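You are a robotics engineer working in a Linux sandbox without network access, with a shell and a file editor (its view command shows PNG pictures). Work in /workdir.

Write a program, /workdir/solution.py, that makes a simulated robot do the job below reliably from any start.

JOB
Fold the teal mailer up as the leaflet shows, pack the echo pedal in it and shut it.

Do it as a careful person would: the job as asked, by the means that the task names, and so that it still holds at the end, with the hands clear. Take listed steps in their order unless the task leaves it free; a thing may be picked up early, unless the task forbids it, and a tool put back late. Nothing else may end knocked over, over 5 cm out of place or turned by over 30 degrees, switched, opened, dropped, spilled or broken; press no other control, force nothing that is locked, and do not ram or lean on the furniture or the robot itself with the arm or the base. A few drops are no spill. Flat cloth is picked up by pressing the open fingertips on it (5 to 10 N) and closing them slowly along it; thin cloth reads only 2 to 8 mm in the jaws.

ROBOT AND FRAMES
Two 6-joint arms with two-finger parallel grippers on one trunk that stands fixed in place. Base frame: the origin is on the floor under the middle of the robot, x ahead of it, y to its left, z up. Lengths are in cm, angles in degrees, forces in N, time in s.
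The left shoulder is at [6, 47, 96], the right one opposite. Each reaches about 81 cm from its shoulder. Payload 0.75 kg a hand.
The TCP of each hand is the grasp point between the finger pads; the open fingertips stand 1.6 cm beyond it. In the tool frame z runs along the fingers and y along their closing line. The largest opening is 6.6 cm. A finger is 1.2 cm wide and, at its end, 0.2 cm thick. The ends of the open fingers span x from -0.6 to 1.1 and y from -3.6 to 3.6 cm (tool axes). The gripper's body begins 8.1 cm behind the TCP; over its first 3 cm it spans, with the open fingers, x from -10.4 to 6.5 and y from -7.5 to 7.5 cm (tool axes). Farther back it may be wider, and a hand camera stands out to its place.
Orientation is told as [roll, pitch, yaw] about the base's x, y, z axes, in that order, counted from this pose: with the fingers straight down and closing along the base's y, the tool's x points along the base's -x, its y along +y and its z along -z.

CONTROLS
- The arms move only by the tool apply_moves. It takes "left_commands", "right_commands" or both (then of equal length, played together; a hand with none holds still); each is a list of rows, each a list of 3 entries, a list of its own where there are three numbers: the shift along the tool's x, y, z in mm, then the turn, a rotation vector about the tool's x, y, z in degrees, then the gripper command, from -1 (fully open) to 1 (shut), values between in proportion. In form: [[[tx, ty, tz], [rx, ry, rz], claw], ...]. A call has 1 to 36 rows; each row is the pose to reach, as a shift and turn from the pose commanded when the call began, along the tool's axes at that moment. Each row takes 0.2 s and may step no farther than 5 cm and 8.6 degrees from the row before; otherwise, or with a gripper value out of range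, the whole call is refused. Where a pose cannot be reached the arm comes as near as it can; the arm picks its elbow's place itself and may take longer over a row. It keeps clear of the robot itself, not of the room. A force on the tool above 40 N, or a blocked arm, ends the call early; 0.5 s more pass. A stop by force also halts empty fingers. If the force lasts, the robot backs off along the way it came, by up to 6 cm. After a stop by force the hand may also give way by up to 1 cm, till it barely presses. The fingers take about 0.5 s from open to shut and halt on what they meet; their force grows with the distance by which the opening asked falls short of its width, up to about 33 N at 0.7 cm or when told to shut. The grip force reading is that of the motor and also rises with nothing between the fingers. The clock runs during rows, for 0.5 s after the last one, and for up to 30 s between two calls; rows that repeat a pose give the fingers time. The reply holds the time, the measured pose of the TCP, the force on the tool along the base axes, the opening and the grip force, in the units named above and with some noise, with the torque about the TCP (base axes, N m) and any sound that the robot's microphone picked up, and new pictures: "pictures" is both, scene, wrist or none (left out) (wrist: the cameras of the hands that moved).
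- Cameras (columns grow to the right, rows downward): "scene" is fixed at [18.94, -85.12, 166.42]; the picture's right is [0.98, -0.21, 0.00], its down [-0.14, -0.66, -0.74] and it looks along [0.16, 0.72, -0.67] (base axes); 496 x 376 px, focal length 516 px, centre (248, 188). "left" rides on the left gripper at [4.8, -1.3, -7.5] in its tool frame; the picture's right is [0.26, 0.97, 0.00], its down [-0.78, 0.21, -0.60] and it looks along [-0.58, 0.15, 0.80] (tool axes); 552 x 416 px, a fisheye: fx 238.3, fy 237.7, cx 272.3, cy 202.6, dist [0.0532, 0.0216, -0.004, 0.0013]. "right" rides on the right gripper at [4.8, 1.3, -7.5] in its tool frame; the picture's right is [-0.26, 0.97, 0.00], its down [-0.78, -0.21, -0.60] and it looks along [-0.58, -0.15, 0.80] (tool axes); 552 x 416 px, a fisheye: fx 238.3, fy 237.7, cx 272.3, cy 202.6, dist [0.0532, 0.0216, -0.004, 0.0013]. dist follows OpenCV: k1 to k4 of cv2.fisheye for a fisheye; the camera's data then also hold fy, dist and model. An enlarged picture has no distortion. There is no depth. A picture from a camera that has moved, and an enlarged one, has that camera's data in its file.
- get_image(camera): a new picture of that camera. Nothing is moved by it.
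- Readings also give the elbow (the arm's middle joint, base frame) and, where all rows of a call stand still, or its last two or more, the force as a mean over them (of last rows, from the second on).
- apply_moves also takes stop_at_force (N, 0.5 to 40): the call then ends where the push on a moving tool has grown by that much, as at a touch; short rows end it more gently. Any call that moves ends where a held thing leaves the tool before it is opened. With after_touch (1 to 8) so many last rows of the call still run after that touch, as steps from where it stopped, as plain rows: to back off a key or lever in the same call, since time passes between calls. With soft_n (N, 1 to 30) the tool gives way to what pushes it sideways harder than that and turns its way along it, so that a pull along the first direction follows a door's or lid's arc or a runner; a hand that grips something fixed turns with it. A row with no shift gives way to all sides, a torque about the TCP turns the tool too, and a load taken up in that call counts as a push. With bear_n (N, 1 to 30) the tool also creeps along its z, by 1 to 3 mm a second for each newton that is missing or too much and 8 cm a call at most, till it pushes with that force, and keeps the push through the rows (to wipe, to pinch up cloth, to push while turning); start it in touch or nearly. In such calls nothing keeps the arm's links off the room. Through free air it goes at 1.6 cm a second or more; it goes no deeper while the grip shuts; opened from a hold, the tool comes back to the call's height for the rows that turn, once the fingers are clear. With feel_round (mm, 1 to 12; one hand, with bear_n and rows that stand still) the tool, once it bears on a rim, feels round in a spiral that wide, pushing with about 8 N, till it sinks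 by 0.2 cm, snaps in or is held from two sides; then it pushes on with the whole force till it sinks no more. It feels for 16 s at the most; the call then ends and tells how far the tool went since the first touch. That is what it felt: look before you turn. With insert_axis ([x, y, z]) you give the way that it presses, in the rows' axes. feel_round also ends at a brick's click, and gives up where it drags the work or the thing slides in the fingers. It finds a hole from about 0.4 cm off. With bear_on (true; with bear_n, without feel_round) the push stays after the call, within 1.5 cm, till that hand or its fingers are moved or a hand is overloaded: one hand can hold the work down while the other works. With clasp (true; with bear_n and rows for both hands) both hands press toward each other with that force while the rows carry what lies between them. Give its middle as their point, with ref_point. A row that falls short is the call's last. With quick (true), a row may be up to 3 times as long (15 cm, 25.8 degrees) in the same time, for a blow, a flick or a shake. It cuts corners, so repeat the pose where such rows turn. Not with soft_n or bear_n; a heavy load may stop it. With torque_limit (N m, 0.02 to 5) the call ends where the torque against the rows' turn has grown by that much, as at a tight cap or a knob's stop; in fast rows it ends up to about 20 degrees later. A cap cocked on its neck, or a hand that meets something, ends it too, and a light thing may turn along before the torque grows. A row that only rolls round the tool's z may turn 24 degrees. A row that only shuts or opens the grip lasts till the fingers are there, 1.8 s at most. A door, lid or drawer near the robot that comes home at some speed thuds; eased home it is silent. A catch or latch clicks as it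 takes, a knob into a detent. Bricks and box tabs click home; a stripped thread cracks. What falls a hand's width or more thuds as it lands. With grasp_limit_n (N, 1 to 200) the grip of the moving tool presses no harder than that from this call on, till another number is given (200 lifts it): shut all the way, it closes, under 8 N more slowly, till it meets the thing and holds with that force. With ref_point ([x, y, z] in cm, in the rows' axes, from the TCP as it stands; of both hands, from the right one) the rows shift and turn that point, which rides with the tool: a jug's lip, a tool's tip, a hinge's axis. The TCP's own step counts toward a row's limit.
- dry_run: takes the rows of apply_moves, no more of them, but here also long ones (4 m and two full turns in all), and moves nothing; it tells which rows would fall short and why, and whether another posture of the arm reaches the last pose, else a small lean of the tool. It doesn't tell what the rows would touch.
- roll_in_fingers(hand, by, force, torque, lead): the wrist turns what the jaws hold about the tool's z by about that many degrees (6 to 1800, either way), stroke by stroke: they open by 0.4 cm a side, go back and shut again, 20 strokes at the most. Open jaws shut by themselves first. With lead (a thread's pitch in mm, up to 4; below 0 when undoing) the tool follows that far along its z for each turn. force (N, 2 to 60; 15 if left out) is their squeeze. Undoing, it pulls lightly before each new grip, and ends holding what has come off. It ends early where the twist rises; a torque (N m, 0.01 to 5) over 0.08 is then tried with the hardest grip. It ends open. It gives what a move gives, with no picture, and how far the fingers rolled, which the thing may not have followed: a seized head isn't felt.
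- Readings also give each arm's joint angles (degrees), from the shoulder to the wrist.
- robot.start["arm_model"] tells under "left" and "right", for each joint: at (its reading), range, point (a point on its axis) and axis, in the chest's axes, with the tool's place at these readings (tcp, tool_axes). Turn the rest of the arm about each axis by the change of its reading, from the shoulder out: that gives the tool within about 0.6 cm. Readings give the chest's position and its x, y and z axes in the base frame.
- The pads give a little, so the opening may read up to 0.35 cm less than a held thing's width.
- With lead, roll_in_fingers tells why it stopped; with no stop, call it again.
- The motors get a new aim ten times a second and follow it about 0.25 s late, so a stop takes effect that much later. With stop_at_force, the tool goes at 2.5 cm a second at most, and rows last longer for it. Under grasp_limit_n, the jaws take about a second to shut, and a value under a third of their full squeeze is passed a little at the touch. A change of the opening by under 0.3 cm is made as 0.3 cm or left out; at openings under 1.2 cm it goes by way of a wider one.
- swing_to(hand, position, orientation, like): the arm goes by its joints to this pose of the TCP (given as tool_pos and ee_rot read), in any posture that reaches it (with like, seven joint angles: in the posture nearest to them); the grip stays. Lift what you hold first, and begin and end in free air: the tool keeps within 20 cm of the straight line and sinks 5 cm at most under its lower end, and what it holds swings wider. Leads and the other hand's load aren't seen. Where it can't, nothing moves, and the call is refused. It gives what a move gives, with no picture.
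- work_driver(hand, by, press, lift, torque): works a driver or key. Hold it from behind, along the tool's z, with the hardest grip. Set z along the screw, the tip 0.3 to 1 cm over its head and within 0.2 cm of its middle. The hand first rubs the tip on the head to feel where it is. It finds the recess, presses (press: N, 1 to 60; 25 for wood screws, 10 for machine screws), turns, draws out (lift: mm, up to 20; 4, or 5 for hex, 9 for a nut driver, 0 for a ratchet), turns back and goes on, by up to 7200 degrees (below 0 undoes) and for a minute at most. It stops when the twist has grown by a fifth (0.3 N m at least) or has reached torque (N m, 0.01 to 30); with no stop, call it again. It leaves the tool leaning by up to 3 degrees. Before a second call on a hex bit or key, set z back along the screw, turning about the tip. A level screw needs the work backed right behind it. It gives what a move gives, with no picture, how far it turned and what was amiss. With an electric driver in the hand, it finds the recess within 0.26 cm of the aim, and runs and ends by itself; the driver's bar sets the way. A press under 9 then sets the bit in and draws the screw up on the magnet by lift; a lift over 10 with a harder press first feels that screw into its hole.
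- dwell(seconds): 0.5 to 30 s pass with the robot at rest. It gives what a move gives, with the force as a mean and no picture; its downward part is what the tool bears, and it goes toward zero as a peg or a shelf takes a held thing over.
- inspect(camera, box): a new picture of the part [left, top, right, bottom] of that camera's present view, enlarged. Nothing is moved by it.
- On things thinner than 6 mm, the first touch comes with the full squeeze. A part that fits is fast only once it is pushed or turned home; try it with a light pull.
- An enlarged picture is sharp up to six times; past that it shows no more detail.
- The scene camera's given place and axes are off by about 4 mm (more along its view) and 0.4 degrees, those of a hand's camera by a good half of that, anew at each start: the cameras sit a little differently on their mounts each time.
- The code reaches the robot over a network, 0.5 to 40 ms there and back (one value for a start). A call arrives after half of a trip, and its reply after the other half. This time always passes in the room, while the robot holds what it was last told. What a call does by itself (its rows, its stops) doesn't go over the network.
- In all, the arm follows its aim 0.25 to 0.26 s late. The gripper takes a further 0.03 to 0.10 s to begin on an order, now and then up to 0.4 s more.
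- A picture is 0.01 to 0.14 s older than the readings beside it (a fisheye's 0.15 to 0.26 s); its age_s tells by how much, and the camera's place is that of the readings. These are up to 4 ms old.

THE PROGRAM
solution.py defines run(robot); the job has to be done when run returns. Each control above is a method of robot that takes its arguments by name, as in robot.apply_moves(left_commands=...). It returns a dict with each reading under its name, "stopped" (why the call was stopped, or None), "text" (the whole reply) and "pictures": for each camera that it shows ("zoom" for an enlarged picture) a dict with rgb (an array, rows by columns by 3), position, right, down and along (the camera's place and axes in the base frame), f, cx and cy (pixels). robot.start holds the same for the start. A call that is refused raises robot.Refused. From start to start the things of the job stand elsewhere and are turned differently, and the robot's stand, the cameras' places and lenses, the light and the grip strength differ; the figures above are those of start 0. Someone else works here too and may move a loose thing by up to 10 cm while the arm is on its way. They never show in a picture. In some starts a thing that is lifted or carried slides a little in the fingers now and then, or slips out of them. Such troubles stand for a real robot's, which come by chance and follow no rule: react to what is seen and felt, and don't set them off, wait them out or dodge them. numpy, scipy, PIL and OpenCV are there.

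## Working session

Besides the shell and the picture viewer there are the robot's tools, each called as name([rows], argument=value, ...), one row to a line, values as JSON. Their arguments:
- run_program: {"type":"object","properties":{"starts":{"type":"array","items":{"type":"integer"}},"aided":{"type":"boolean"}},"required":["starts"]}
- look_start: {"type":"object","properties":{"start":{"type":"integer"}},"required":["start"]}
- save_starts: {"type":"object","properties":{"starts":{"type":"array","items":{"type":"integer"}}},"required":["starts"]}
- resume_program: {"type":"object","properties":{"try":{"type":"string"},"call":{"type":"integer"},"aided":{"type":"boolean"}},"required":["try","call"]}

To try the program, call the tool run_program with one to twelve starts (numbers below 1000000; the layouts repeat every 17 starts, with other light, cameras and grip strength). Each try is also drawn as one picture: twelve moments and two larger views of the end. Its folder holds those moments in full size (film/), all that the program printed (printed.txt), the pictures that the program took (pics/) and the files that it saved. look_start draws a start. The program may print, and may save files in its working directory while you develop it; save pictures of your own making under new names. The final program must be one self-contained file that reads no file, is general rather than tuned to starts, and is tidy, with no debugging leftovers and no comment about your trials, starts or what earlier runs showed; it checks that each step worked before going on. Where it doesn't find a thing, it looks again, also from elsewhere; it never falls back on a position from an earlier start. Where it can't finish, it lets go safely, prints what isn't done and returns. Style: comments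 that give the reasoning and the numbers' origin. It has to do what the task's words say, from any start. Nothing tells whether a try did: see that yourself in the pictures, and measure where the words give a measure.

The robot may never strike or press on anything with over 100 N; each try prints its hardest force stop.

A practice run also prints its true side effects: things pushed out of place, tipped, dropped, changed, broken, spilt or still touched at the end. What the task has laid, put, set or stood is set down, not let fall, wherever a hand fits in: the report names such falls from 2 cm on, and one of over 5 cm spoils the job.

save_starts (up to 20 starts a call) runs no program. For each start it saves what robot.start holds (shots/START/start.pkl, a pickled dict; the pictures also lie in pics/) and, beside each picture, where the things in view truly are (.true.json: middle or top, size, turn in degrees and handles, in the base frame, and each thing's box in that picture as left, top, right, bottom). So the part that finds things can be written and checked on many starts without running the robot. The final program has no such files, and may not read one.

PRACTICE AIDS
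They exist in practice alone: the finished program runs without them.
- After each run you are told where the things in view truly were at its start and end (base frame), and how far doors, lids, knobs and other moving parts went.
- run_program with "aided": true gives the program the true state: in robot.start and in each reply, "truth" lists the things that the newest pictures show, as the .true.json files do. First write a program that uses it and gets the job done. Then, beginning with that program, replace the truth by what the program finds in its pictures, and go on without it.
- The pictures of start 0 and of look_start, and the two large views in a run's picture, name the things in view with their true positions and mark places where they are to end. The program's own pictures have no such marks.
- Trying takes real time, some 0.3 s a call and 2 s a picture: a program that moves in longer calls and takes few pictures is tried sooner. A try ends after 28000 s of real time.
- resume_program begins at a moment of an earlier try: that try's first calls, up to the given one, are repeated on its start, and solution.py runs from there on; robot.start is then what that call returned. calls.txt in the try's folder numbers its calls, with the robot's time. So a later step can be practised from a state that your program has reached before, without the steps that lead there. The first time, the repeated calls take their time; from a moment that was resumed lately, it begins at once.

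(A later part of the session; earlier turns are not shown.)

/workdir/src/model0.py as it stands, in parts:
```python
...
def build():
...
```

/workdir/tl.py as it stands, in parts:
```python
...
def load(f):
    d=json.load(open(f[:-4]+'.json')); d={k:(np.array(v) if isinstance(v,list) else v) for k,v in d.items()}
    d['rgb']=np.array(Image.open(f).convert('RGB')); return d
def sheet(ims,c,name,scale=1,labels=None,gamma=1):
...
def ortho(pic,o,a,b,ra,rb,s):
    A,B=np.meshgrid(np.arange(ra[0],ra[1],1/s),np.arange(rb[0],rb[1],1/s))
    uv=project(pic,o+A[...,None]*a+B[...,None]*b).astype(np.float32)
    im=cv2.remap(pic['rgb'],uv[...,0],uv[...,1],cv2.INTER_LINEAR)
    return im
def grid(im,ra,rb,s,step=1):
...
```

```bash
cd /workdir; python3 -c "
from tl import *
ims=[]
for i in (10,15,16,4,14,2):
  p=pickle.load(open(f'shots/{i}/start.pkl','rb'))['pictures']['scene']; print(i,p['position'])
  im=ortho(p,np.array([0,0,74.]),np.array([1,0,0.]),np.array([0,-1,0.]),(0,95),(-60,60),5)
  ims.append(grid((255*(im/255)**.6).astype(np.uint8),(0,95),(-60,60),5,5))
sheet(ims,3,'m1.png')
import json
for i in range(17):
  for c in ('scene','left','right'):
    for t in json.load(open(f'shots/{i}/pics/000_{c}.true.json'))['things']:
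      if 'leaf' in t['name']: print(i,t)
"; grep -o "{'name': 'mailer leaflet[^}]*}" -r runs/*/printed.txt | head -2; python3 -c "
import pickle
for r in ('7','10','12'):
  L=pickle.load(open(f'/workdir/runs/009_start{r}/log.pkl','rb'))
  S={}
  for l in L:
    for t in l[2].get('truth',[]):
      if 'teal' not in t['name']: S[t['name']]=t
  print(S.values())
"
```

```text
10 [ -8.44 -43.12 155.73]
15 [-16.65 -46.45 135.34]
16 [ 22.46 -68.95 132.89]
4 [ -28.06 -136.36  213.41]
14 [-24.44 -84.45 212.73]
2 [ 15.72   0.14 176.91]
dict_values([{'name': 'echo pedal', 'centre': [52.3, -21.7, 76.1], 'size': [4.4, 9.4, 4.3], 'yaw': -93.0, 'tilt': 0, 'foot_top_z': [74.0, 78.3]}, {'name': 'reel deck zero button', 'centre': [30.8, 67.5, 89.4], 'handles': [[30.8, 67.5, 89.6]], 'moves': 'slides', 'axis': [0.0, 0.0, -1.0], 'now': -0.0, 'shut_open': [0.0, 0.2]}, {'name': 'mailer leaflet', 'centre': [74.2, 3.7, 87.3], 'size': [42.0, 19.3, 26.5], 'yaw': -100.0, 'tilt': 0, 'foot_top_z': [74.0, 100.5]}, {'name': 'reel deck play button', 'centre': [22.4, 67.5, 89.4], 'handles': [[22.4, 67.5, 89.6]], 'moves': 'slides', 'axis': [0.0, 0.0, -1.0], 'now': -0.0, 'shut_open': [0.0, 0.2]}])
dict_values([{'name': 'echo pedal', 'centre': [60.5, -25.0, 76.1], 'size': [4.4, 9.4, 4.3], 'yaw': 32.0, 'tilt': 0, 'foot_top_z': [74.0, 78.3]}, {'name': 'reel deck zero button', 'centre': [30.8, 67.5, 89.4], 'handles': [[30.8, 67.5, 89.6]], 'moves': 'slides', 'axis': [0.0, 0.0, -1.0], 'now': -0.0, 'shut_open': [0.0, 0.2]}, {'name': 'reel deck stop button', 'centre': [26.6, 67.5, 89.4], 'handles': [[26.6, 67.5, 89.6]], 'moves': 'slides', 'axis': [0.0, 0.0, -1.0], 'now': -0.0, 'shut_open': [0.0, 0.2]}, {'name': 'reel deck play button', 'centre': [22.4, 67.5, 89.4], 'handles': [[22.4, 67.5, 89.6]], 'moves': 'slides',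 'axis': [0.0, 0.0, -1.0], 'now': -0.0, 'shut_open': [0.0, 0.2]}, {'name': 'reel deck wind button', 'centre': [18.2, 67.5, 89.4], 'handles': [[18.2, 67.5, 89.6]], 'moves': 'slides', 'axis': [0.0, 0.0, -1.0], 'now': -0.0, 'shut_open': [0.0, 0.2]}])
dict_values([{'name': 'echo pedal', 'centre': [60.2, -23.4, 76.1], 'size': [4.4, 9.4, 4.3], 'yaw': 91.0, 'tilt': 0, 'foot_top_z': [74.0, 78.3]}, {'name': 'reel deck zero button', 'centre': [30.8, 67.5, 89.4], 'handles': [[30.8, 67.5, 89.6]], 'moves': 'slides', 'axis': [0.0, 0.0, -1.0], 'now': -0.0, 'shut_open': [0.0, 0.2]}, {'name': 'reel deck stop button', 'centre': [26.6, 67.5, 89.4], 'handles': [[26.6, 67.5, 89.6]], 'moves': 'slides', 'axis': [0.0, 0.0, -1.0], 'now': -0.0, 'shut_open': [0.0, 0.2]}, {'name': 'mailer leaflet', 'centre': [73.8, 3.1, 87.3], 'size': [42.0, 19.3, 26.5], 'yaw': -80.0, 'tilt': 0, 'foot_top_z': [74.0, 100.5]}])
```

View /workdir/m1.png

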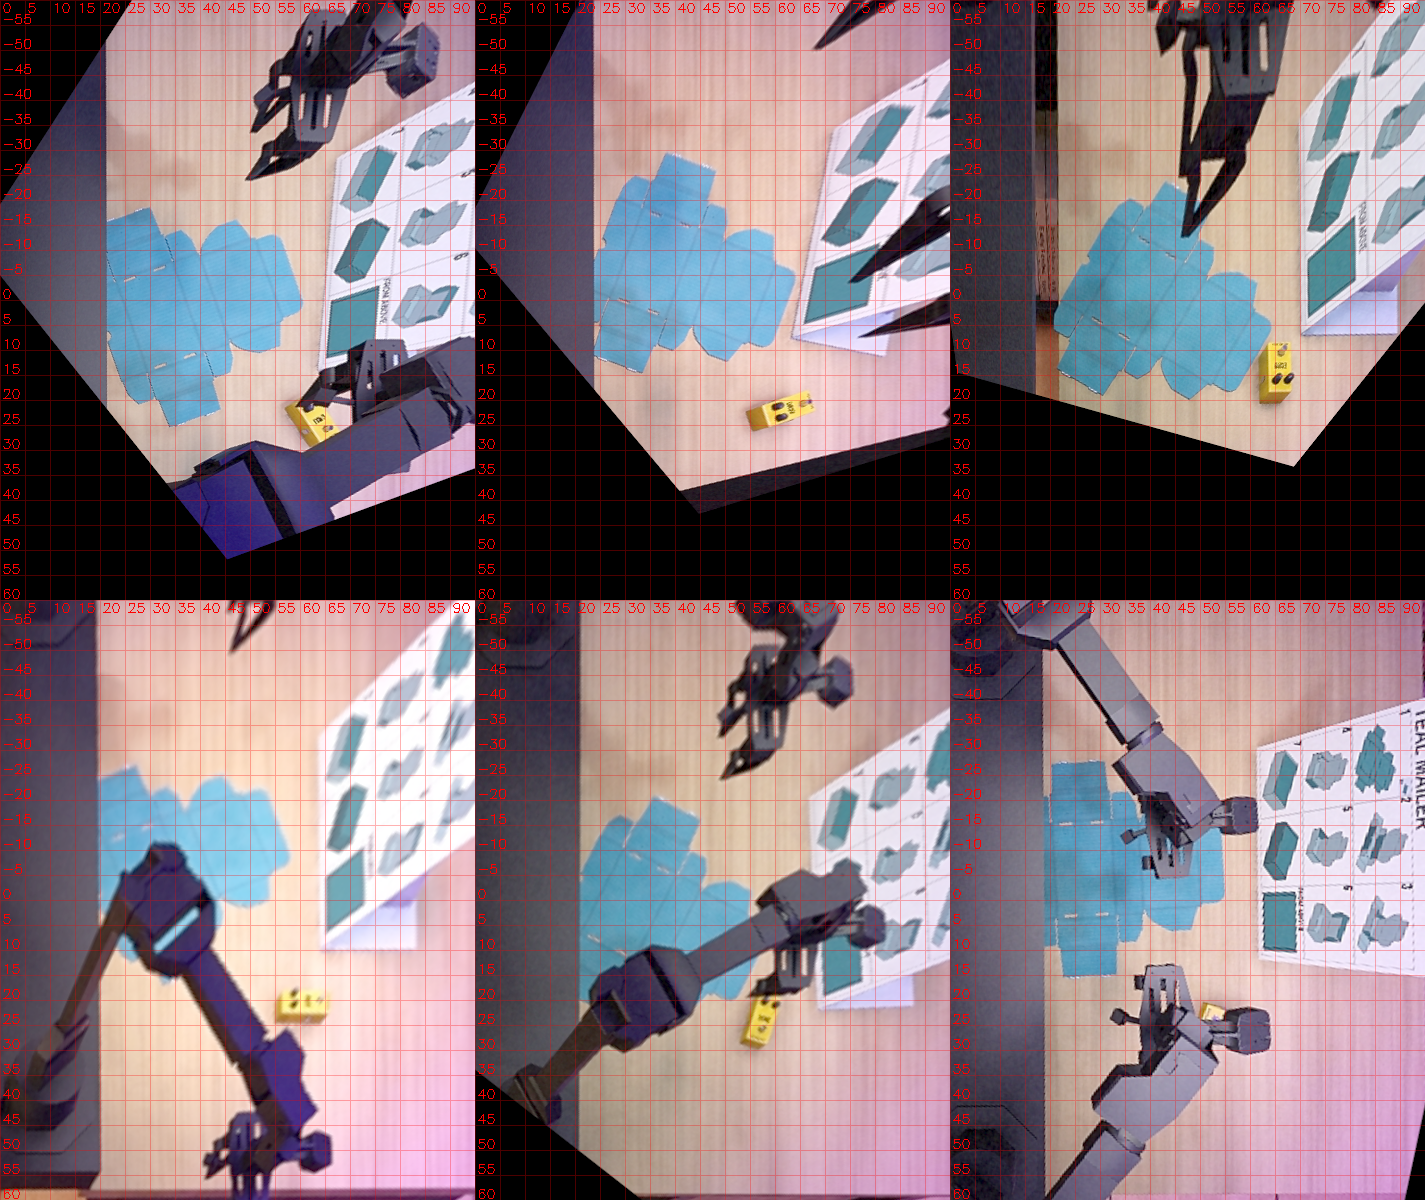

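```bash
cd /workdir
cat > src/a_geom.py <<'E'
import cv2
import numpy as np
from scipy.spatial.transform import Rotation

HANDS = ("left", "right")
SIDE = {"left": 1, "right": -1}
OTHER = {"left": "right", "right": "left"}
UP = np.array([0.0, 0.0, 1.0])


class GiveUp(Exception):
    """A step could not be done; the text says what is left undone."""


# ----------------------------------------------------------------------------- geometry

def rot(vector):
    """Rotation matrix of a rotation vector in degrees."""
    return cv2.Rodrigues(np.radians(np.array(vector, float)))[0]


def rotvec(matrix):
    return Rotation.from_matrix(matrix).as_rotvec(degrees=True)


def unit(vector):
    vector = np.array(vector, float)
    return vector / (np.linalg.norm(vector, axis=-1, keepdims=True) + 1e-12)


def cos(degrees):
    return np.cos(np.radians(degrees))


def sin(degrees):
    return np.sin(np.radians(degrees))


def wrap(degrees, period=360.0):
    return (degrees + period / 2) % period - period / 2


def inside(polygon, points):
    """Which of the 2-D points lie in the polygon (even-odd rule)."""
    a, b = polygon, np.roll(polygon, -1, 0)
    x, y = points[:, :1], points[:, 1:2]
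    cut = (b[:, 0] - a[:, 0]) * (y - a[:, 1]) / (b[:, 1] - a[:, 1] + 1e-12) + a[:, 0]
    return (((a[:, 1] > y) != (b[:, 1] > y)) & (x < cut)).sum(1) % 2 == 1

E
cat > src/b_arm.py <<'E'

# ----------------------------------------------------------------------------- arms

# Link sizes (cm) as robot.start["arm_model"] gives them: the elbow stands 30 cm up and 6 cm ahead of the shoulder.
UPPER_ARM, FOREARM, WRIST_TO_TCP = np.array([6.0, 0.0, 30.0]), 30.0, 19.96
DOWN = np.diag([-1.0, 1.0, -1.0])                       # tool axes at roll = pitch = yaw = 0
FLANGE = np.array([[0.0, 0, 1], [0, 1, 0], [-1, 0, 0]])  # tool axes in the last link's frame
TIP = np.array([0.25, 0.0, 1.6])                        # midway between the fingertips, in the tool frame
MAX_OPEN = 6.6
# A joint stops short of its command by its friction, and the shoulder also sags (degrees, command against reading).
FRICTION = np.array([0.14, 1.05, 0.35, 0.2, 0.17, 0.2])
SAG = np.array([0.0, 0.7, 0.1, 0.0, 0.15, 0.0])
STIFFNESS = np.array([4.3, 4.6, 4.0, 0.8, 0.8, 0.5])    # N m per degree


class Arm:
    """One arm's kinematics. Poses are true ones (fingertip place, tool axes): the joints' offsets are added in."""

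    def __init__(self, hand, reply):
        self.hand, self.side = hand, SIDE[hand]
        self.shoulder = np.round(np.array(reply["chest position"]) + reply["arm_model"][hand]["point"][1], 1)
        self.offset = np.zeros(6)   # true joint angle minus its reading
        self.mount = np.zeros(6)    # the camera's shift and turn on its mount, in tool axes
        self.friction, self.sag = FRICTION.copy(), SAG.copy()
        self.read(reply)
        self.command = self.read_pose()   # the TCP pose that the robot was last told
        self.goal = self.pose() + (self.width,)
        self.push = np.zeros(3)

    def read(self, reply):
        self.tcp = np.array(reply[self.hand + "_tool_pos"], float)
        self.axes = Rotation.from_euler("xyz", reply[self.hand + "_ee_rot"], degrees=True).as_matrix() @ DOWN
        self.joints = np.delete(np.array(reply[self.hand + "_joint angles"], float), 2)
        self.width = reply[self.hand + "_gripper_width"]
        self.force = np.array(reply[self.hand + "_wrist_force"], float)

    def read_pose(self):
        return self.tcp.copy(), self.axes.copy()

    def chain(self, q):
        """TCP, tool axes, and each joint's point and axis at the joint angles q."""
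        s = self.side
        turns = [(0, 0, -s * q[0]), (0, q[1], 0), (0, q[2] - 90, 0), (-s * q[3], 0, 0), (0, q[4], 0), (-s * q[5], 0, 0)]
        local = [(0, 0, -s), (0, 1, 0), (0, 1, 0), (-s, 0, 0), (0, 1, 0), (-s, 0, 0)]
        links = {1: UPPER_ARM, 3: (FOREARM, 0, 0), 5: (WRIST_TO_TCP, 0, 0)}
        p, frame, points, axes = self.shoulder, np.eye(3), [], []
        for j in range(6):
            points.append(p)
            axes.append(frame @ local[j])
            frame = frame @ rot(turns[j])
            p = p + frame @ links.get(j, (0, 0, 0))
        return p, frame @ FLANGE, np.array(points), np.array(axes)

    def jacobian(self, q, point):
        """Shift (cm) of a point that rides with the tool, and the tool's turn, per degree of each joint."""
        _, _, points, axes = self.chain(q)
        return np.vstack([np.radians(np.cross(axes, point - points)).T, axes.T])

    def solve(self, tip, axes):
        """Joint angles (elbow up) that put the fingertips there, and how far the wrist is short of full stretch."""
        wrist = tip - axes @ TIP - WRIST_TO_TCP * axes[:, 2] - self.shoulder
        upper, crank = np.linalg.norm(UPPER_ARM), np.degrees(np.arctan2(UPPER_ARM[0], UPPER_ARM[2]))
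        slack = upper + FOREARM - np.linalg.norm(wrist)
        d = upper + FOREARM - max(slack, 0.2)
        heading = np.degrees(np.arctan2(wrist[1], wrist[0]))
        rise = np.degrees(np.arctan2(wrist[2], np.hypot(wrist[0], wrist[1])))
        lift = 90 - crank - rise - np.degrees(np.arccos((upper ** 2 + d ** 2 - FOREARM ** 2) / (2 * upper * d)))
        elbow = 180 + crank - np.degrees(np.arccos((upper ** 2 + FOREARM ** 2 - d ** 2) / (2 * upper * FOREARM)))
        forearm = rot((0, 0, heading)) @ rot((0, lift + elbow - 90, 0))
        a, b, c = Rotation.from_matrix(forearm.T @ axes @ FLANGE.T).as_euler("XYX", degrees=True)
        return np.array([-self.side * heading, lift, elbow, -self.side * a, b, -self.side * c]), slack

    def correction(self, joints):
        """The rigid motion (turn, shift) that takes the tool as read to the tool as it truly is."""
        p, axes = self.chain(joints)[:2]
        true_p, true_axes = self.chain(joints + self.offset)[:2]
        turn = true_axes @ axes.T
        return turn, true_p - turn @ p

    def pose(self):
        turn, shift = self.correction(self.joints)
        return turn @ (self.tcp + self.axes @ TIP) + shift, turn @ self.axes


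class Hands:
    """Plays paths of true fingertip poses on one or both arms."""

    def __init__(self, robot):
        self.robot = robot
        self.arms = {hand: Arm(hand, robot.start) for hand in HANDS}
        self.reply = robot.start

    def __getitem__(self, hand):
        return self.arms[hand]

    def take(self, reply):
        self.reply = reply
        for arm in self.arms.values():
            arm.read(reply)

    def swing(self, hand, tip, axes):
        """Go by swing_to, which also tells exactly what pose is commanded."""
        arm = self[hand]
        q = arm.solve(tip, axes)[0] - arm.offset - arm.sag
        p, told = arm.chain(q)[:2]
        angles = Rotation.from_matrix(told @ DOWN).as_euler("xyz", degrees=True)
        self.take(self.robot.swing_to(hand=hand, position=p.tolist(), orientation=angles.tolist(),
                                      like=np.insert(q, 2, 0).tolist()))
        arm.command, arm.goal, arm.push = (p, told), (tip, axes, arm.goal[2]), np.zeros(3)

    def play(self, paths, speed=12.0, turn_speed=35.0, rest=1, pictures=None, **options):
        """paths: hand -> list of (tip, axes, opening, push in N), played together. Returns False after a stop."""
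        rows = self.spread(paths, 0.2 * speed, 0.2 * turn_speed)
        commands = {hand: self.commands(self[hand], rows[hand], rest) for hand in paths}
        queue = list(zip(*commands.values()))
        told = [self[hand].command for hand in paths]
        queue = within_limits(told, queue)
        for first in range(0, len(queue), 36):
            part, arguments = queue[first:first + 36], dict(options)
            for k, hand in enumerate(paths):
                p0, axes0 = self[hand].command
                arguments[hand + "_commands"] = [
                    [(10 * axes0.T @ (row[k][0] - p0)).tolist(), rotvec(axes0.T @ row[k][1]).tolist(),
                     float(np.clip(1 - 2 * row[k][2] / MAX_OPEN, -1, 1))] for row in part]
            if pictures and first + 36 >= len(queue):
                arguments["pictures"] = pictures
            self.take(self.robot.apply_moves(**arguments))
            for k, hand in enumerate(paths):
                self[hand].command = part[-1][k][:2]
            if self.reply["stopped"]:
                # A stop leaves the measured pose as the commanded one.
                for arm in self.arms.values():
                    arm.command, arm.goal, arm.push = arm.read_pose(), arm.pose() + (arm.goal[2],), np.zeros(3)
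                return False
        for hand in paths:
            self[hand].goal, self[hand].push = rows[hand][-1][:3], rows[hand][-1][3]
        return True

    def spread(self, paths, step, turn_step):
        """Fill the paths in with rows no farther apart than step (cm) and turn_step (degrees)."""
        rows = {hand: [self[hand].goal + (self[hand].push,)] for hand in paths}
        for points in zip(*paths.values()):
            legs = {hand: (rows[hand][-1], point) for hand, point in zip(paths, points)}
            count = max(max(np.linalg.norm(b[0] - a[0]) / step, np.linalg.norm(rotvec(a[1].T @ b[1])) / turn_step,
                            abs(b[2] - a[2]) / 2.5, np.linalg.norm(b[3] - a[3]) / 6, 1) for a, b in legs.values())
            count = int(np.ceil(count - 1e-6))
            for hand, (a, b) in legs.items():
                turn = rotvec(a[1].T @ b[1])
                for f in np.arange(1, count + 1) / count:
                    rows[hand].append((a[0] + f * (b[0] - a[0]), a[1] @ rot(f * turn), a[2] + f * (b[2] - a[2]),
                                       a[3] + f * (b[3] - a[3])))
        return rows

    @staticmethod
    def commands(arm, rows, rest):
        """TCP commands for the rows: each joint is led by its friction while it moves, and by the push asked for."""
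        q = np.array([arm.solve(tip, axes)[0] for tip, axes, _, _ in rows])
        give = np.array([0.573 * arm.jacobian(a, row[0])[:3].T @ row[3] / STIFFNESS for a, row in zip(q, rows)])
        way = np.tanh(np.diff(q + give, axis=0) / 0.06)
        aims = q[1:] + give[1:] - arm.offset - arm.sag
        # The last lead is kept till the joints have arrived and then dropped, or they would creep on past the goal.
        aims = np.vstack([aims + way * arm.friction] + [aims[-1] + way[-1] * arm.friction] * rest + [aims[-1]])
        widths = [row[2] for row in rows[1:]] + [rows[-1][2]] * (rest + 1)
        arm.last = q[-1] - arm.offset, way[-1]
        return [arm.chain(aim)[:2] + (width,) for aim, width in zip(aims, widths)]


def within_limits(told, queue):
    """Split any row that would step farther than a row may (5 cm, 8.6 degrees)."""
    result = []
    for row in queue:
        count = int(np.ceil(max(max(np.linalg.norm(b[0] - a[0]) / 4.9, np.linalg.norm(rotvec(a[1].T @ b[1])) / 8.5, 1)
                                for a, b in zip(told, row))))
        for f in np.arange(1, count + 1) / count:
            result.append([(a[0] + f * (b[0] - a[0]), a[1] @ rot(f * rotvec(a[1].T @ b[1])), b[2])
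                           for a, b in zip(told, row)])
        told = row
    return result

E
cat > src/c_mailer.py <<'E'

# ----------------------------------------------------------------------------- the mailer

CARD = 0.3   # thickness (cm)


class Panel:
    """A stiff piece of the blank: its outline when flat, and the crease by which it hangs on its parent."""

    def __init__(self, parent, outline, pivot, axis):
        self.parent, self.outline = parent, np.array(outline, float)
        self.pivot, self.axis = np.array([*pivot, CARD / 2]), np.array([*axis, 0.0])


def cutting_pattern():
    """The blank as measured on rectified pictures, in cm: u from the base's middle toward the lid, v to the left."""
    def mirrored(half, axis):
        other = np.array(half, float)[::-1]
        other[:, axis] *= -1
        return np.vstack([half, other])

    panels = {
        "base": Panel(None, mirrored([(-5.9, 9.83), (5.9, 9.83)], 1), (0, 0), (1, 0)),
        "front": Panel("base", mirrored([(-5.9, 9.55), (-11.38, 9.55), (-11.38, 1.0), (-10.7, 0.7), (-10.4, 0.1)], 1),
                       (-5.9, 0), (0, 1)),
        "back": Panel("base", mirrored([(5.9, 9.55), (11.39, 9.55)], 1), (5.9, 0), (0, -1)),
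        "lid": Panel("back", mirrored([(11.39, 8.75), (22.9, 8.75)], 1), (11.39, 0), (0, -1)),
        "flap": Panel("lid", mirrored([(22.88, 8.27), (25.6, 8.27), (26.44, 8.1), (27.15, 7.62), (27.63, 6.9),
                                       (27.8, 6.07)], 1), (22.88, 0), (0, -1))}
    ear = np.array([(6.2, 9.49), (6.2, 14.6), (6.6, 15.0), (9.6, 15.0), (10.98, 12.5), (11.2, 9.49)])
    wing = [(11.7, 8.7), (11.8, 9.45), (12.25, 10.25), (12.95, 11.0), (13.8, 11.66), (15.05, 12.52), (16.45, 13.33),
            (20.6, 13.33), (22.2, 8.7)]
    inner = mirrored([(5.62, 16.02), (5.35, 21.33), (4.2, 21.33), (4.05, 21.6), (2.15, 21.6), (2.0, 21.33)], 0)
    for hand, s in SIDE.items():
        for name, parent, outline, crease in (
                ("outer", "base", mirrored([(6.05, 9.83), (6.05, 15.34)], 0), 9.83),
                ("top", hand + " outer", mirrored([(5.65, 15.34), (5.62, 16.02)], 0), 15.34),
                ("inner", hand + " top", inner, 16.02),
                ("front ear", "front", ear * (-1, 1), 9.49),
                ("back ear", "back", ear, 9.49),
                ("wing", "lid", wing, 8.7)):
            panels[f"{hand} {name}"] = Panel(parent, np.array(outline) * (1, s), (0, s * crease), (s, 0))
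    return panels


PANELS = cutting_pattern()
NAMES = list(PANELS)
CREASES = NAMES[1:]


def ancestors(name):
    return [] if name == "base" else [name] + ancestors(PANELS[name].parent)


def cut_edges(step=0.4):
    """Points along the cut edges of the flat blank: panel number, place, direction along and direction outward."""
    number, place, along, outward = [], [], [], []
    for k, panel in enumerate(PANELS.values()):
        for a, b in zip(panel.outline, np.roll(panel.outline, -1, 0)):
            t, count = unit(b - a), max(1, round(np.linalg.norm(b - a) / step))
            n = np.array([t[1], -t[0]])
            n = -n if inside(panel.outline, ((a + b) / 2 + 0.02 * n)[None])[0] else n
            points = a + (np.arange(count)[:, None] + 0.5) / count * (b - a)
            creased = np.any([inside(other.outline, points + 0.08 * n) for other in PANELS.values()], 0)
            for point in points[~creased]:
                number.append(k)
                place.append([*point, CARD / 2])
                along.append([*t, 0])
                outward.append([*n, 0])
    return np.array(number), np.array(place), np.array(along), np.array(outward)


EDGE_PANEL, EDGE_PLACE, EDGE_ALONG, EDGE_OUT = cut_edges()
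# MOVED_BY[panel, crease]: whether folding that crease moves that panel.
MOVED_BY = np.array([[crease in ancestors(name) for crease in CREASES] for name in NAMES])


class Mailer:
    """Where the mailer lies and how far each crease is folded (degrees, 0 flat, 90 as in the finished box)."""

    def __init__(self, place, heading, angles=None):
        self.place, self.heading = np.array(place, float), float(heading)
        self.angles = dict(angles or dict.fromkeys(CREASES, 0.0))

    def folded(self, angles):
        return Mailer(self.place, self.heading, {**self.angles, **angles})

    @property
    def axes(self):
        return rot((0, 0, self.heading))

    def world(self, point):
        return self.place + np.asarray(point, float) @ self.axes.T

    def local(self, point):
        return (np.asarray(point, float) - self.place) @ self.axes

    def frames(self):
        """For each panel, the turn and shift that take it from the flat pattern to the base frame."""
        frames = {"base": (self.axes, self.place)}
        for name in CREASES:
            panel = PANELS[name]
            turn, shift = frames[panel.parent]
            fold = rot(panel.axis * self.angles[name])
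            frames[name] = turn @ fold, shift + turn @ (panel.pivot - fold @ panel.pivot)
        return frames

    def point(self, name, flat):
        """Where a point (u, v, height over the table) of the flat panel now is."""
        turn, shift = self.frames()[name]
        return shift + turn @ np.array(flat, float)

E
cat > src/d_see.py <<'E'

# ----------------------------------------------------------------------------- seeing

def sample(image, pixels):
    """The image's values at these pixels; NaN off the picture."""
    pixels = np.asarray(pixels, np.float32)
    flat = pixels.reshape(-1, 2)
    flat = np.vstack([flat, np.zeros((-len(flat) % 512 or 512, 2), np.float32)]).reshape(-1, 512, 2)
    values = cv2.remap(image, flat, None, cv2.INTER_LINEAR, borderMode=cv2.BORDER_CONSTANT, borderValue=[np.nan] * 4)
    return values.reshape(-1, *image.shape[2:])[:pixels.size // 2].reshape(pixels.shape[:-1] + image.shape[2:])


class View:
    """A picture, and the place and axes (right, down, along) of its camera once the known errors are taken out."""

    def __init__(self, picture, arm=None, scene_error=None):
        self.lens = {key: picture.get(key) for key in ("f", "fy", "cx", "cy", "dist", "model")}
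        self.told = np.array(picture["position"]), np.column_stack([picture[k] for k in ("right", "down", "along")])
        self.arm, self.scene_error = arm, scene_error
        if arm:
            self.joints, self.tool = arm.joints.copy(), arm.axes.copy()
        self.jitter = np.zeros(6)   # what is left for this picture alone: shift and turn in the base frame
        self.rgb = cv2.GaussianBlur(picture["rgb"].astype(np.float32), (0, 0), 0.7)
        self.bright = self.rgb.mean(-1)
        # Green minus red is strongly positive on the card and negative on wood, floor and pedal, in any light.
        self.teal = self.rgb[..., 1] - self.rgb[..., 0]
        self.update()

    def update(self):
        p, axes = self.told
        if self.arm:
            turn, shift = self.arm.correction(self.joints)
            p = turn @ (p + self.tool @ self.arm.mount[:3]) + shift
            axes = turn @ rot(self.tool @ self.arm.mount[3:]) @ axes
        else:
            p, axes = p + self.scene_error[:3], rot(self.scene_error[3:]) @ axes
        self.place, self.axes = p + self.jitter[:3], rot(self.jitter[3:]) @ axes

    def project(self, points):
        x, y, z = np.moveaxis((np.asarray(points, float) - self.place) @ self.axes, -1, 0)
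        lens = self.lens
        if lens["model"] == "fisheye":
            r = np.hypot(x, y) + 1e-9
            t = np.arctan2(r, z)
            scale = t * (1 + sum(k * t ** (2 * i + 2) for i, k in enumerate(lens["dist"]))) / r
            scale = np.where(t < 1.2, scale, 1e4 / r)   # the lens's circle ends at about 70 degrees
            return np.stack([lens["cx"] + lens["f"] * scale * x, lens["cy"] + lens["fy"] * scale * y], -1)
        z = np.maximum(z, 1e-3)
        return np.stack([lens["cx"] + lens["f"] * x / z, lens["cy"] + lens["f"] * y / z], -1)


def table_grid(height, step):
    xs, ys = np.arange(0, 90, step), np.arange(-60, 60, step)
    return np.stack([*np.meshgrid(xs, ys), np.full((len(ys), len(xs)), height)], -1)


def find_blank(views, height, step=0.75):
    """Rough place of the flat blank: its outline is slid and turned over a map of the table's teal and bare spots."""
    grid = table_grid(height, step)
    votes = 0
    for view in views:
        pixels = view.project(grid)
        bright = np.nan_to_num(sample(view.bright, pixels))
        tint = np.nan_to_num(sample(view.teal, pixels)) / (bright + 15)
        votes = votes + np.where(tint > 0.25, 1.0, np.where((tint < -0.05) & (bright > 70), -1.0, 0.0))
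    votes = np.clip(votes, -1, 1).astype(np.float32)
    half, best = int(30 / step), (0, None)
    for heading in range(-180, 180, 3):
        shape = np.zeros((2 * half + 1, 2 * half + 1), np.float32)
        for panel in PANELS.values():
            corners = half + panel.outline @ rot((0, 0, heading))[:2, :2].T / step
            cv2.fillPoly(shape, [np.round(16 * corners).astype(np.int32)], 1.0, shift=4)
        rim = cv2.dilate(shape, np.ones((7, 7), np.uint8)) - shape
        score = cv2.filter2D(votes, -1, shape - rim, borderType=cv2.BORDER_CONSTANT) / (shape.sum() + rim.sum())
        if score.max() > best[0]:
            best = score.max(), Mailer(grid[np.unravel_index(score.argmax(), score.shape)], heading)
    return best[1] if best[0] > 0.35 else None


class Outline:
    """The mailer's cut edges as one view should see them."""

    def __init__(self, view, mailer):
        frames = mailer.frames()
        turns, shifts = (np.array([frames[name][k] for name in NAMES]) for k in (0, 1))
        turn = turns[EDGE_PANEL]
        middle = shifts[EDGE_PANEL] + np.einsum("nij,nj->ni", turn, EDGE_PLACE)
        along, out = (np.einsum("nij,nj->ni", turn, d) for d in (EDGE_ALONG, EDGE_OUT))
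        to_camera = unit(view.place - middle)
        facing = (turn[:, :, 2] * to_camera).sum(1)
        self.points = middle + turn[:, :, 2] * (np.sign(facing) * CARD / 2)[:, None]
        self.pixels = view.project(self.points)
        across = unit(view.project(self.points + 0.05 * along) - self.pixels)[:, ::-1] * (1, -1)
        sign = np.sign(((view.project(self.points + 0.05 * out) - self.pixels) * across).sum(1))
        self.normals = across * sign[:, None]
        # Pixels that each point moves along its normal for a centimetre along x, y and z.
        self.gain = np.stack([((view.project(self.points + 0.01 * d) - self.pixels) * self.normals).sum(1) / 0.01
                              for d in np.eye(3)], 1)
        height, width = view.teal.shape
        self.seen = (self.pixels > 3).all(1) & (self.pixels < (width - 4, height - 4)).all(1) & (abs(facing) > 0.15)
        self.seen &= ~hidden(frames, view.place, self.points)
        # The edge is an outline against the table only if nothing of the mailer lies just beyond it.
        beyond = self.points + 0.7 * unit(self.gain)
        self.against_table = ~hidden(frames, view.place, view.place + 3 * (beyond - view.place))
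        pivots = np.array([frames[name][1] + frames[name][0] @ PANELS[name].pivot for name in CREASES])
        axes = np.array([frames[name][0] @ PANELS[name].axis for name in CREASES])
        swing = np.radians(np.cross(axes, self.points[:, None] - pivots)) * MOVED_BY[EDGE_PANEL][..., None]
        spin = np.radians(np.cross(UP, self.points - mailer.place))
        self.by_mailer = np.column_stack([self.gain, (self.gain * spin).sum(1), (self.gain[:, None] * swing).sum(2)])
        self.by_camera = -np.column_stack([self.gain, np.radians(np.cross(self.points - view.place, self.gain))])


def hidden(frames, eye, points):
    """Which of the points lie behind a panel, seen from the eye."""
    result = np.zeros(len(points), bool)
    for name, (turn, shift) in frames.items():
        a, b = (eye - shift) @ turn, (points - shift) @ turn
        face = CARD if a[2] > CARD / 2 else 0.0
        f = (face - a[2]) / (b[:, 2] - a[2] + 1e-12)
        between = (f > 0) & ((1 - f) * np.linalg.norm(b - a, axis=1) > 0.1)
        if between.any():
            result[between] |= inside(PANELS[name].outline, (a + f[between, None] * (b[between] - a))[:, :2])
    return result


def match_edges(view, outline, reach):
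    """For the outline's points: how many pixels outward the picture's edge lies, and which points found one."""
    index = np.flatnonzero(outline.seen & outline.against_table)
    steps = np.arange(-reach - 4, reach + 4.1, 0.5)
    pixels = outline.pixels[index, None] + steps[:, None] * outline.normals[index, None]
    teal, bright = sample(view.teal, pixels), sample(view.bright, pixels)
    tint = teal / (bright + 15)
    drop = np.nan_to_num(teal[:, 6:-10] - teal[:, 10:-6])
    fits = (tint[:, :-16] > 0.15) & (tint[:, 16:] < -0.03) & (bright[:, 16:] > 45)
    score = np.where(fits, drop, 0) * np.exp(-0.5 * (steps[8:-8] / reach) ** 2)
    best, around = score.argmax(1), np.arange(-4, 5)
    near = np.take_along_axis(drop, np.clip(best[:, None] + around, 0, drop.shape[1] - 1), 1)
    weight = np.maximum(near - 0.5 * near[:, 4:5], 0)
    offset = steps[8:-8][best] + 0.5 * (weight * around).sum(1) / (weight.sum(1) + 1e-9)
    found = score.max(1, initial=0) > 5
    return index[found], offset[found]


# How far the calibration's parts may be off (cm and degrees), from the robot's description.
OFFSET_SPREAD = np.array([1.0, 1.0, 1.0, 2.5, 2.0, 2.5])
MOUNT_SPREAD = np.array([0.25] * 3 + [0.25] * 3)
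SCENE_SPREAD = np.array([0.6] * 3 + [0.4] * 3)
JITTER_SPREAD = np.array([0.05] * 3 + [0.1] * 3)


def fit(views, mailer, spread, reaches, calibrate=False):
    """Move the mailer's model onto its edges in the views (robust Gauss-Newton). Returns it and the share that fits.

    spread: how far x, y, table height, heading and each crease may be from the given mailer.
    With calibrate, the arms' joint offsets and the cameras' errors are fitted too.
    """
    state = np.array([*mailer.place, mailer.heading, *mailer.angles.values()])
    blocks = [(state, state.copy(), np.maximum(spread, 1e-4))]
    if calibrate:
        for view in views:
            parts = ([(view.arm.offset, OFFSET_SPREAD), (view.arm.mount, MOUNT_SPREAD)] if view.arm
                     else [(view.scene_error, SCENE_SPREAD)])
            blocks += [(value, np.zeros(6), sigma) for value, sigma in parts if not any(value is b[0] for b in blocks)]
    blocks += [(view.jitter, np.zeros(6), JITTER_SPREAD * (1 if view.arm else 0.3)) for view in views]
    starts = np.cumsum([0] + [len(block[0]) for block in blocks])
    column = {id(block[0]): slice(a, b) for block, a, b in zip(blocks, starts, starts[1:])}
    stiffness = np.concatenate([block[2] for block in blocks]) ** -2.0
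    for reach in reaches:
        rows, offsets = [], []
        for view in views:
            outline = Outline(view, mailer)
            index, offset = match_edges(view, outline, reach)
            row, by_camera = np.zeros((len(index), starts[-1])), outline.by_camera[index]
            row[:, column[id(state)]], row[:, column[id(view.jitter)]] = outline.by_mailer[index], by_camera
            if calibrate and view.arm:
                row[:, column[id(view.arm.offset)]] = by_camera @ view.arm.jacobian(view.joints + view.arm.offset, view.place)
                row[:, column[id(view.arm.mount)]] = by_camera @ np.kron(np.eye(2), view.tool)
            elif calibrate:
                row[:, column[id(view.scene_error)]] = by_camera
            rows.append(row)
            offsets.append(offset)
        rows, offsets = np.vstack(rows), np.concatenate(offsets)
        pull = stiffness * np.concatenate([mean - value for value, mean, _ in blocks])
        noise, step = max(0.7, reach / 5), np.zeros(starts[-1])
        for k in range(6):
            weight = noise ** -2 / (1 + ((offsets - rows @ step) / (noise * (3 if k < 2 else 1))) ** 2)
            information = rows.T @ (rows * weight[:, None]) + np.diag(stiffness)
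            step = np.linalg.solve(information, rows.T @ (weight * offsets) + pull)
        for value, _, _ in blocks:
            value += step[column[id(value)]]
        for view in views:
            view.update()
        mailer = Mailer(state[:3], state[3], zip(CREASES, state[4:]))
    mailer.error = np.sqrt(np.diag(np.linalg.inv(information))[:len(state)])
    return mailer, int((abs(offsets - rows @ step) < 1.2).sum()), len(offsets)

E
cat > src/dev.py <<'E'

# ---- development harness
import pickle, os, time
np.set_printoptions(precision=2, suppress=True, linewidth=200)
TN={'front':'front wall','back':'back wall','lid':'lid','flap':'tuck flap'}
for _h in HANDS:
    for _a,_b in (('outer','outer wall'),('top','wall top'),('inner','inner wall'),('front ear','front ear'),('back ear','back ear'),('wing','lid wing')): TN[_h+' '+_a]=_h+' '+_b
def short(n): return n if ' ' not in n else n[0]+'.'+{'outer':'O','top':'W','inner':'I','front ear':'fe','back ear':'be','wing':'wg'}[n.split(' ',1)[1]]
def true_mailer(truth,prior=None):
    T={t['name']:t for t in truth}; ang=dict(prior.angles) if prior else dict.fromkeys(CREASES,0.); seen=[]
    for n,k in TN.items():
        if 'teal mailer '+k in T: ang[n]=T['teal mailer '+k]['now']; seen.append(n)
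    m=Mailer([0,0,0],0,ang); A=[];B=[]
    for n in seen:
        if all(a in seen for a in ancestors(n)[1:]):
            pv=PANELS[n].pivot.copy()
            if 'ear' in n: pv[0]=8.73*(1 if 'back' in n else -1)
            if 'wing' in n: pv[0]=16.99
            A.append(m.point(n,pv)[:2]); B.append(T['teal mailer '+TN[n]]['pivot'][:2])
    if len(A)>=3:
        A=np.array(A)@[1,1j];B=np.array(B)@[1,1j]; z=((B-B.mean())*np.conj(A-A.mean())).sum(); z/=abs(z); c=B.mean()-z*A.mean()
        m=Mailer([c.real,c.imag,74],np.degrees(np.angle(z)),ang)
    elif 'teal mailer' in T: m=Mailer([*T['teal mailer']['centre'][:2],74],T['teal mailer']['yaw']+90,ang)
    elif prior: m=prior.folded(ang)
    m.seen=seen; m.tilt=T.get('teal mailer',{}).get('tilt'); return m
def mstr(m):
    seen=getattr(m,'seen',CREASES)
    return f"[{m.place[0]:.2f} {m.place[1]:.2f} h{m.heading:.1f}{' TILT%s'%m.tilt if getattr(m,'tilt',0) else ''}] "+' '.join(f"{short(n)}{a:.0f}{'' if n in seen else '?'}" for n,a in m.angles.items() if abs(a)>=.7)
class Rec:
    def __init__(s,r,n0=0): s._r=r; s.start=r.start; s.Refused=r.Refused; s.n=n0; s.log=[('start',{},s._strip(r.start))]
    def _strip(s,rep): return {k:(v if k!='pictures' else {c:{a:x for a,x in p.items() if a!='rgb'} for c,p in v.items()}) for k,v in rep.items()}
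    def __getattr__(s,n):
        f=getattr(s._r,n)
        def g(**k):
            rep=f(**k); s.n+=1; s.log.append((n,k,s._strip(rep)))
            if rep.get('stopped'): print('  STOP',s.n,rep['stopped'][:110])
            for l in rep.get('text','').split('\n'):
                if 'sound' in l or 'heard' in l or 'short' in l: print('  >>',s.n,l[:200])
            return rep
        return g
    def dump(s): pickle.dump(s.log,open('log.pkl','wb'))
E
cat > e.py <<'E'
def hand_axes(hand, back=0., out=0., yaw=0.):
    s=SIDE[hand]
    return rot((-s*out, back, 0)) @ rot((0,0,s*yaw)) @ DOWN
CAL=[((30,18,22),(0,0,-20)),((36,16,14),(-25,25,30)),((32,14,14),(15,30,-50)),((38,16,14),(10,-5,-90)),((30,16,12),(-25,-5,-60)),((36,18,14),(-10,40,-10)),((34,18,18),(10,0,20))]
def run(robot):
    robot=Rec(robot)
    try: run2(robot)
    finally: robot.dump()
def run2(robot):
    H=Hands(robot); se=np.zeros(6); views=[]; Z=np.zeros(3)
    for h in HANDS: H.swing(h,np.array([30,SIDE[h]*22,98.]),hand_axes(h,0,0,-20))
    for k,(p,a) in enumerate(CAL):
        H.play({h:[(np.array([p[0],SIDE[h]*p[1],74+p[2]]),hand_axes(h,*a),6.6,Z)] for h in HANDS},pictures='both' if k==0 else 'wrist',rest=2)
        for h in HANDS:
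            print(h[0],'q',H[h].joints.round(),'err',H[h].joints-H[h].last[0],H[h].last[1].round(),'tip',H[h].pose()[0]-H[h].goal[0])
            views.append(View(H.reply['pictures'][h],H[h]))
        if k==0: views.append(View(H.reply['pictures']['scene'],None,se))
    t=time.process_time()
    m=find_blank(views[:3],74.); print(mstr(m))
    m,a,b=fit(views,m,np.r_[2,2,1,5,np.zeros(16)],(40,30,20,12,8,5,4,4),True)
    print(mstr(m),m.place,m.error[:4],a,b,'true',mstr(true_mailer(robot.start['truth'])),time.process_time()-t)
    for h in HANDS: print(H[h].offset,H[h].mount)
    print(se,np.array([v.jitter for v in views]).std(0))
    # tracking test with small slow moves
    rng=np.random.default_rng(0)
    for k in range(14):
        tgt=np.array([36,16,84.])+rng.uniform(-3,3,3); a=rng.uniform(-8,8,3)+[-10,20,0]
        H.play({h:[(tgt*[1,SIDE[h],1],hand_axes(h,*a),6.6,Z)] for h in HANDS},speed=5,rest=k%2)
        for h in HANDS: print(h[0],'err',H[h].joints-H[h].last[0],H[h].last[1].round(),'tip',H[h].pose()[0]-H[h].goal[0])
    H.take(robot.dwell(seconds=10))
    for h in HANDS: print(h[0],'err',H[h].joints-H[h].last[0])
E
cat > build.py <<'E'
import glob,sys
s=''.join(open(f).read() for f in sorted(glob.glob('/workdir/src/[a-z]_*.py')))
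if 'final' not in sys.argv: s+=open('/workdir/src/dev.py').read()+open('/workdir/e.py').read()
open('/workdir/solution.py','w').write(s); compile(s,'solution.py','exec')
E
python3 build.py; python3 -c "
exec(open('solution.py').read())
s=pickle.load(open('shots/3/start.pkl','rb'))
for h in HANDS:
  a=Arm(h,s); print(a.shoulder,a.chain(a.joints)[0],a.tcp,a.solve(*a.pose()),a.joints)
  for p,ang in CAL: print(a.solve(np.array([p[0],SIDE[h]*p[1],74+p[2]]),hand_axes(h,*ang)))
for i in range(17):
  s=pickle.load(open(f'shots/{i}/start.pkl','rb')); import json
  v=[View(s['pictures'][h],Arm(h,s)) for h in HANDS]+[View(s['pictures']['scene'],None,np.zeros(6))]
  m=find_blank(v,74.); print(i,m and mstr(m),mstr(true_mailer(json.load(open(f'shots/{i}/pics/000_scene.true.json'))['things'])))
"
```

```text
[ 6. 47. 96.] [ 27.85   8.06 104.99] [ 27.88   8.1  105.02] (array([60.68, 18.01, 67.58, -0.08, 95.16, 60.67]), np.float64(7.159131960140172)) [60.7 18.1 67.5  0.  95.2 60.6]
(array([50.2 ,  5.54, 99.37, -0.  , 75.09, 30.2 ]), np.float64(17.02656374736484))
(array([ 45.87,   4.27, 127.15,  -2.2 ,  13.23,  77.85]), np.float64(28.408204702607648))
(array([ 35.57,  16.12, 108.71,  40.68,  56.84, -37.85]), np.float64(20.597858395833))
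(array([ 42.82,  30.37,  78.54,   3.14,  81.85, -47.92]), np.float64(10.132612695820349))
(array([ 65.56,  12.99, 114.82, -32.69,  50.91,  26.23]), np.float64(23.08159929961021))
(array([ 29.62,   6.33, 127.75,  64.88,  31.78, -33.4 ]), np.float64(28.679749459720103))
(array([42.12, 17.41, 91.33,  6.82, 78.79, 60.35]), np.float64(14.182747629771654))
[  6. -47.  96.] [ 44.63 -27.78  97.32] [ 44.6  -27.78  97.36] (array([26.53, 15.77, 85.61, -0.14, 79.24, 26.46]), np.float64(12.29605039672228)) [26.5 15.9 85.5 -0.1 79.3 26.4]
(array([50.2 ,  5.54, 99.37,  0.  , 75.09, 30.2 ]), np.float64(17.02656374736484))
(array([ 45.87,   4.27, 127.15,  -2.2 ,  13.23,  77.85]), np.float64(28.408204702607648))
(array([ 35.57,  16.12, 108.71,  40.68,  56.84, -37.85]), np.float64(20.597858395833))
(array([ 42.82,  30.37,  78.54,   3.14,  81.85, -47.92]), np.float64(10.132612695820349))
(array([ 65.56,  12.99, 114.82, -32.69,  50.91,  26.23]), np.float64(23.08159929961021))
(array([ 29.62,   6.33, 127.75,  64.88,  31.78, -33.4 ]), np.float64(28.679749459720103))
(array([42.12, 17.41, 91.33,  6.82, 78.79, 60.35]), np.float64(14.182747629771654))
0 [33.00 9.75 h15.0]  [32.80 9.03 h14.3] 
1 [36.75 10.50 h3.0]  [38.37 11.04 h5.2] 
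2 [26.25 6.75 h0.0]  [25.94 6.52 h2.9] 
3 [36.00 0.75 h-30.0]  [35.93 -0.02 h-26.6] 
4 [30.75 6.00 h18.0]  [30.88 4.03 h20.7] 
5 [33.75 6.75 h-27.0]  [34.36 7.00 h-26.5] 
6 [30.00 -1.50 h36.0]  [30.49 0.25 h34.1] 
7 [30.75 -2.25 h6.0]  [30.99 -0.47 h4.7] 
8 [31.50 -6.75 h30.0]  [31.48 -6.50 h29.2] 
9 [33.75 3.00 h24.0]  [32.99 4.20 h23.2] 
10 [31.50 -3.00 h18.0]  [31.59 -3.99 h19.0] 
11 [29.25 -6.75 h36.0]  [29.70 -6.50 h35.9] 
12 [33.75 -3.75 h12.0]  [34.08 -3.46 h10.6] 
13 [29.25 1.50 h15.0]  [29.54 -0.34 h16.1] 
14 [30.75 0.00 h-30.0]  [30.42 -0.95 h-26.6] 
15 [36.00 8.25 h-18.0]  [35.84 6.88 h-20.1] 
16 [36.75 2.25 h-30.0]  [36.98 1.30 h-30.4] 
```

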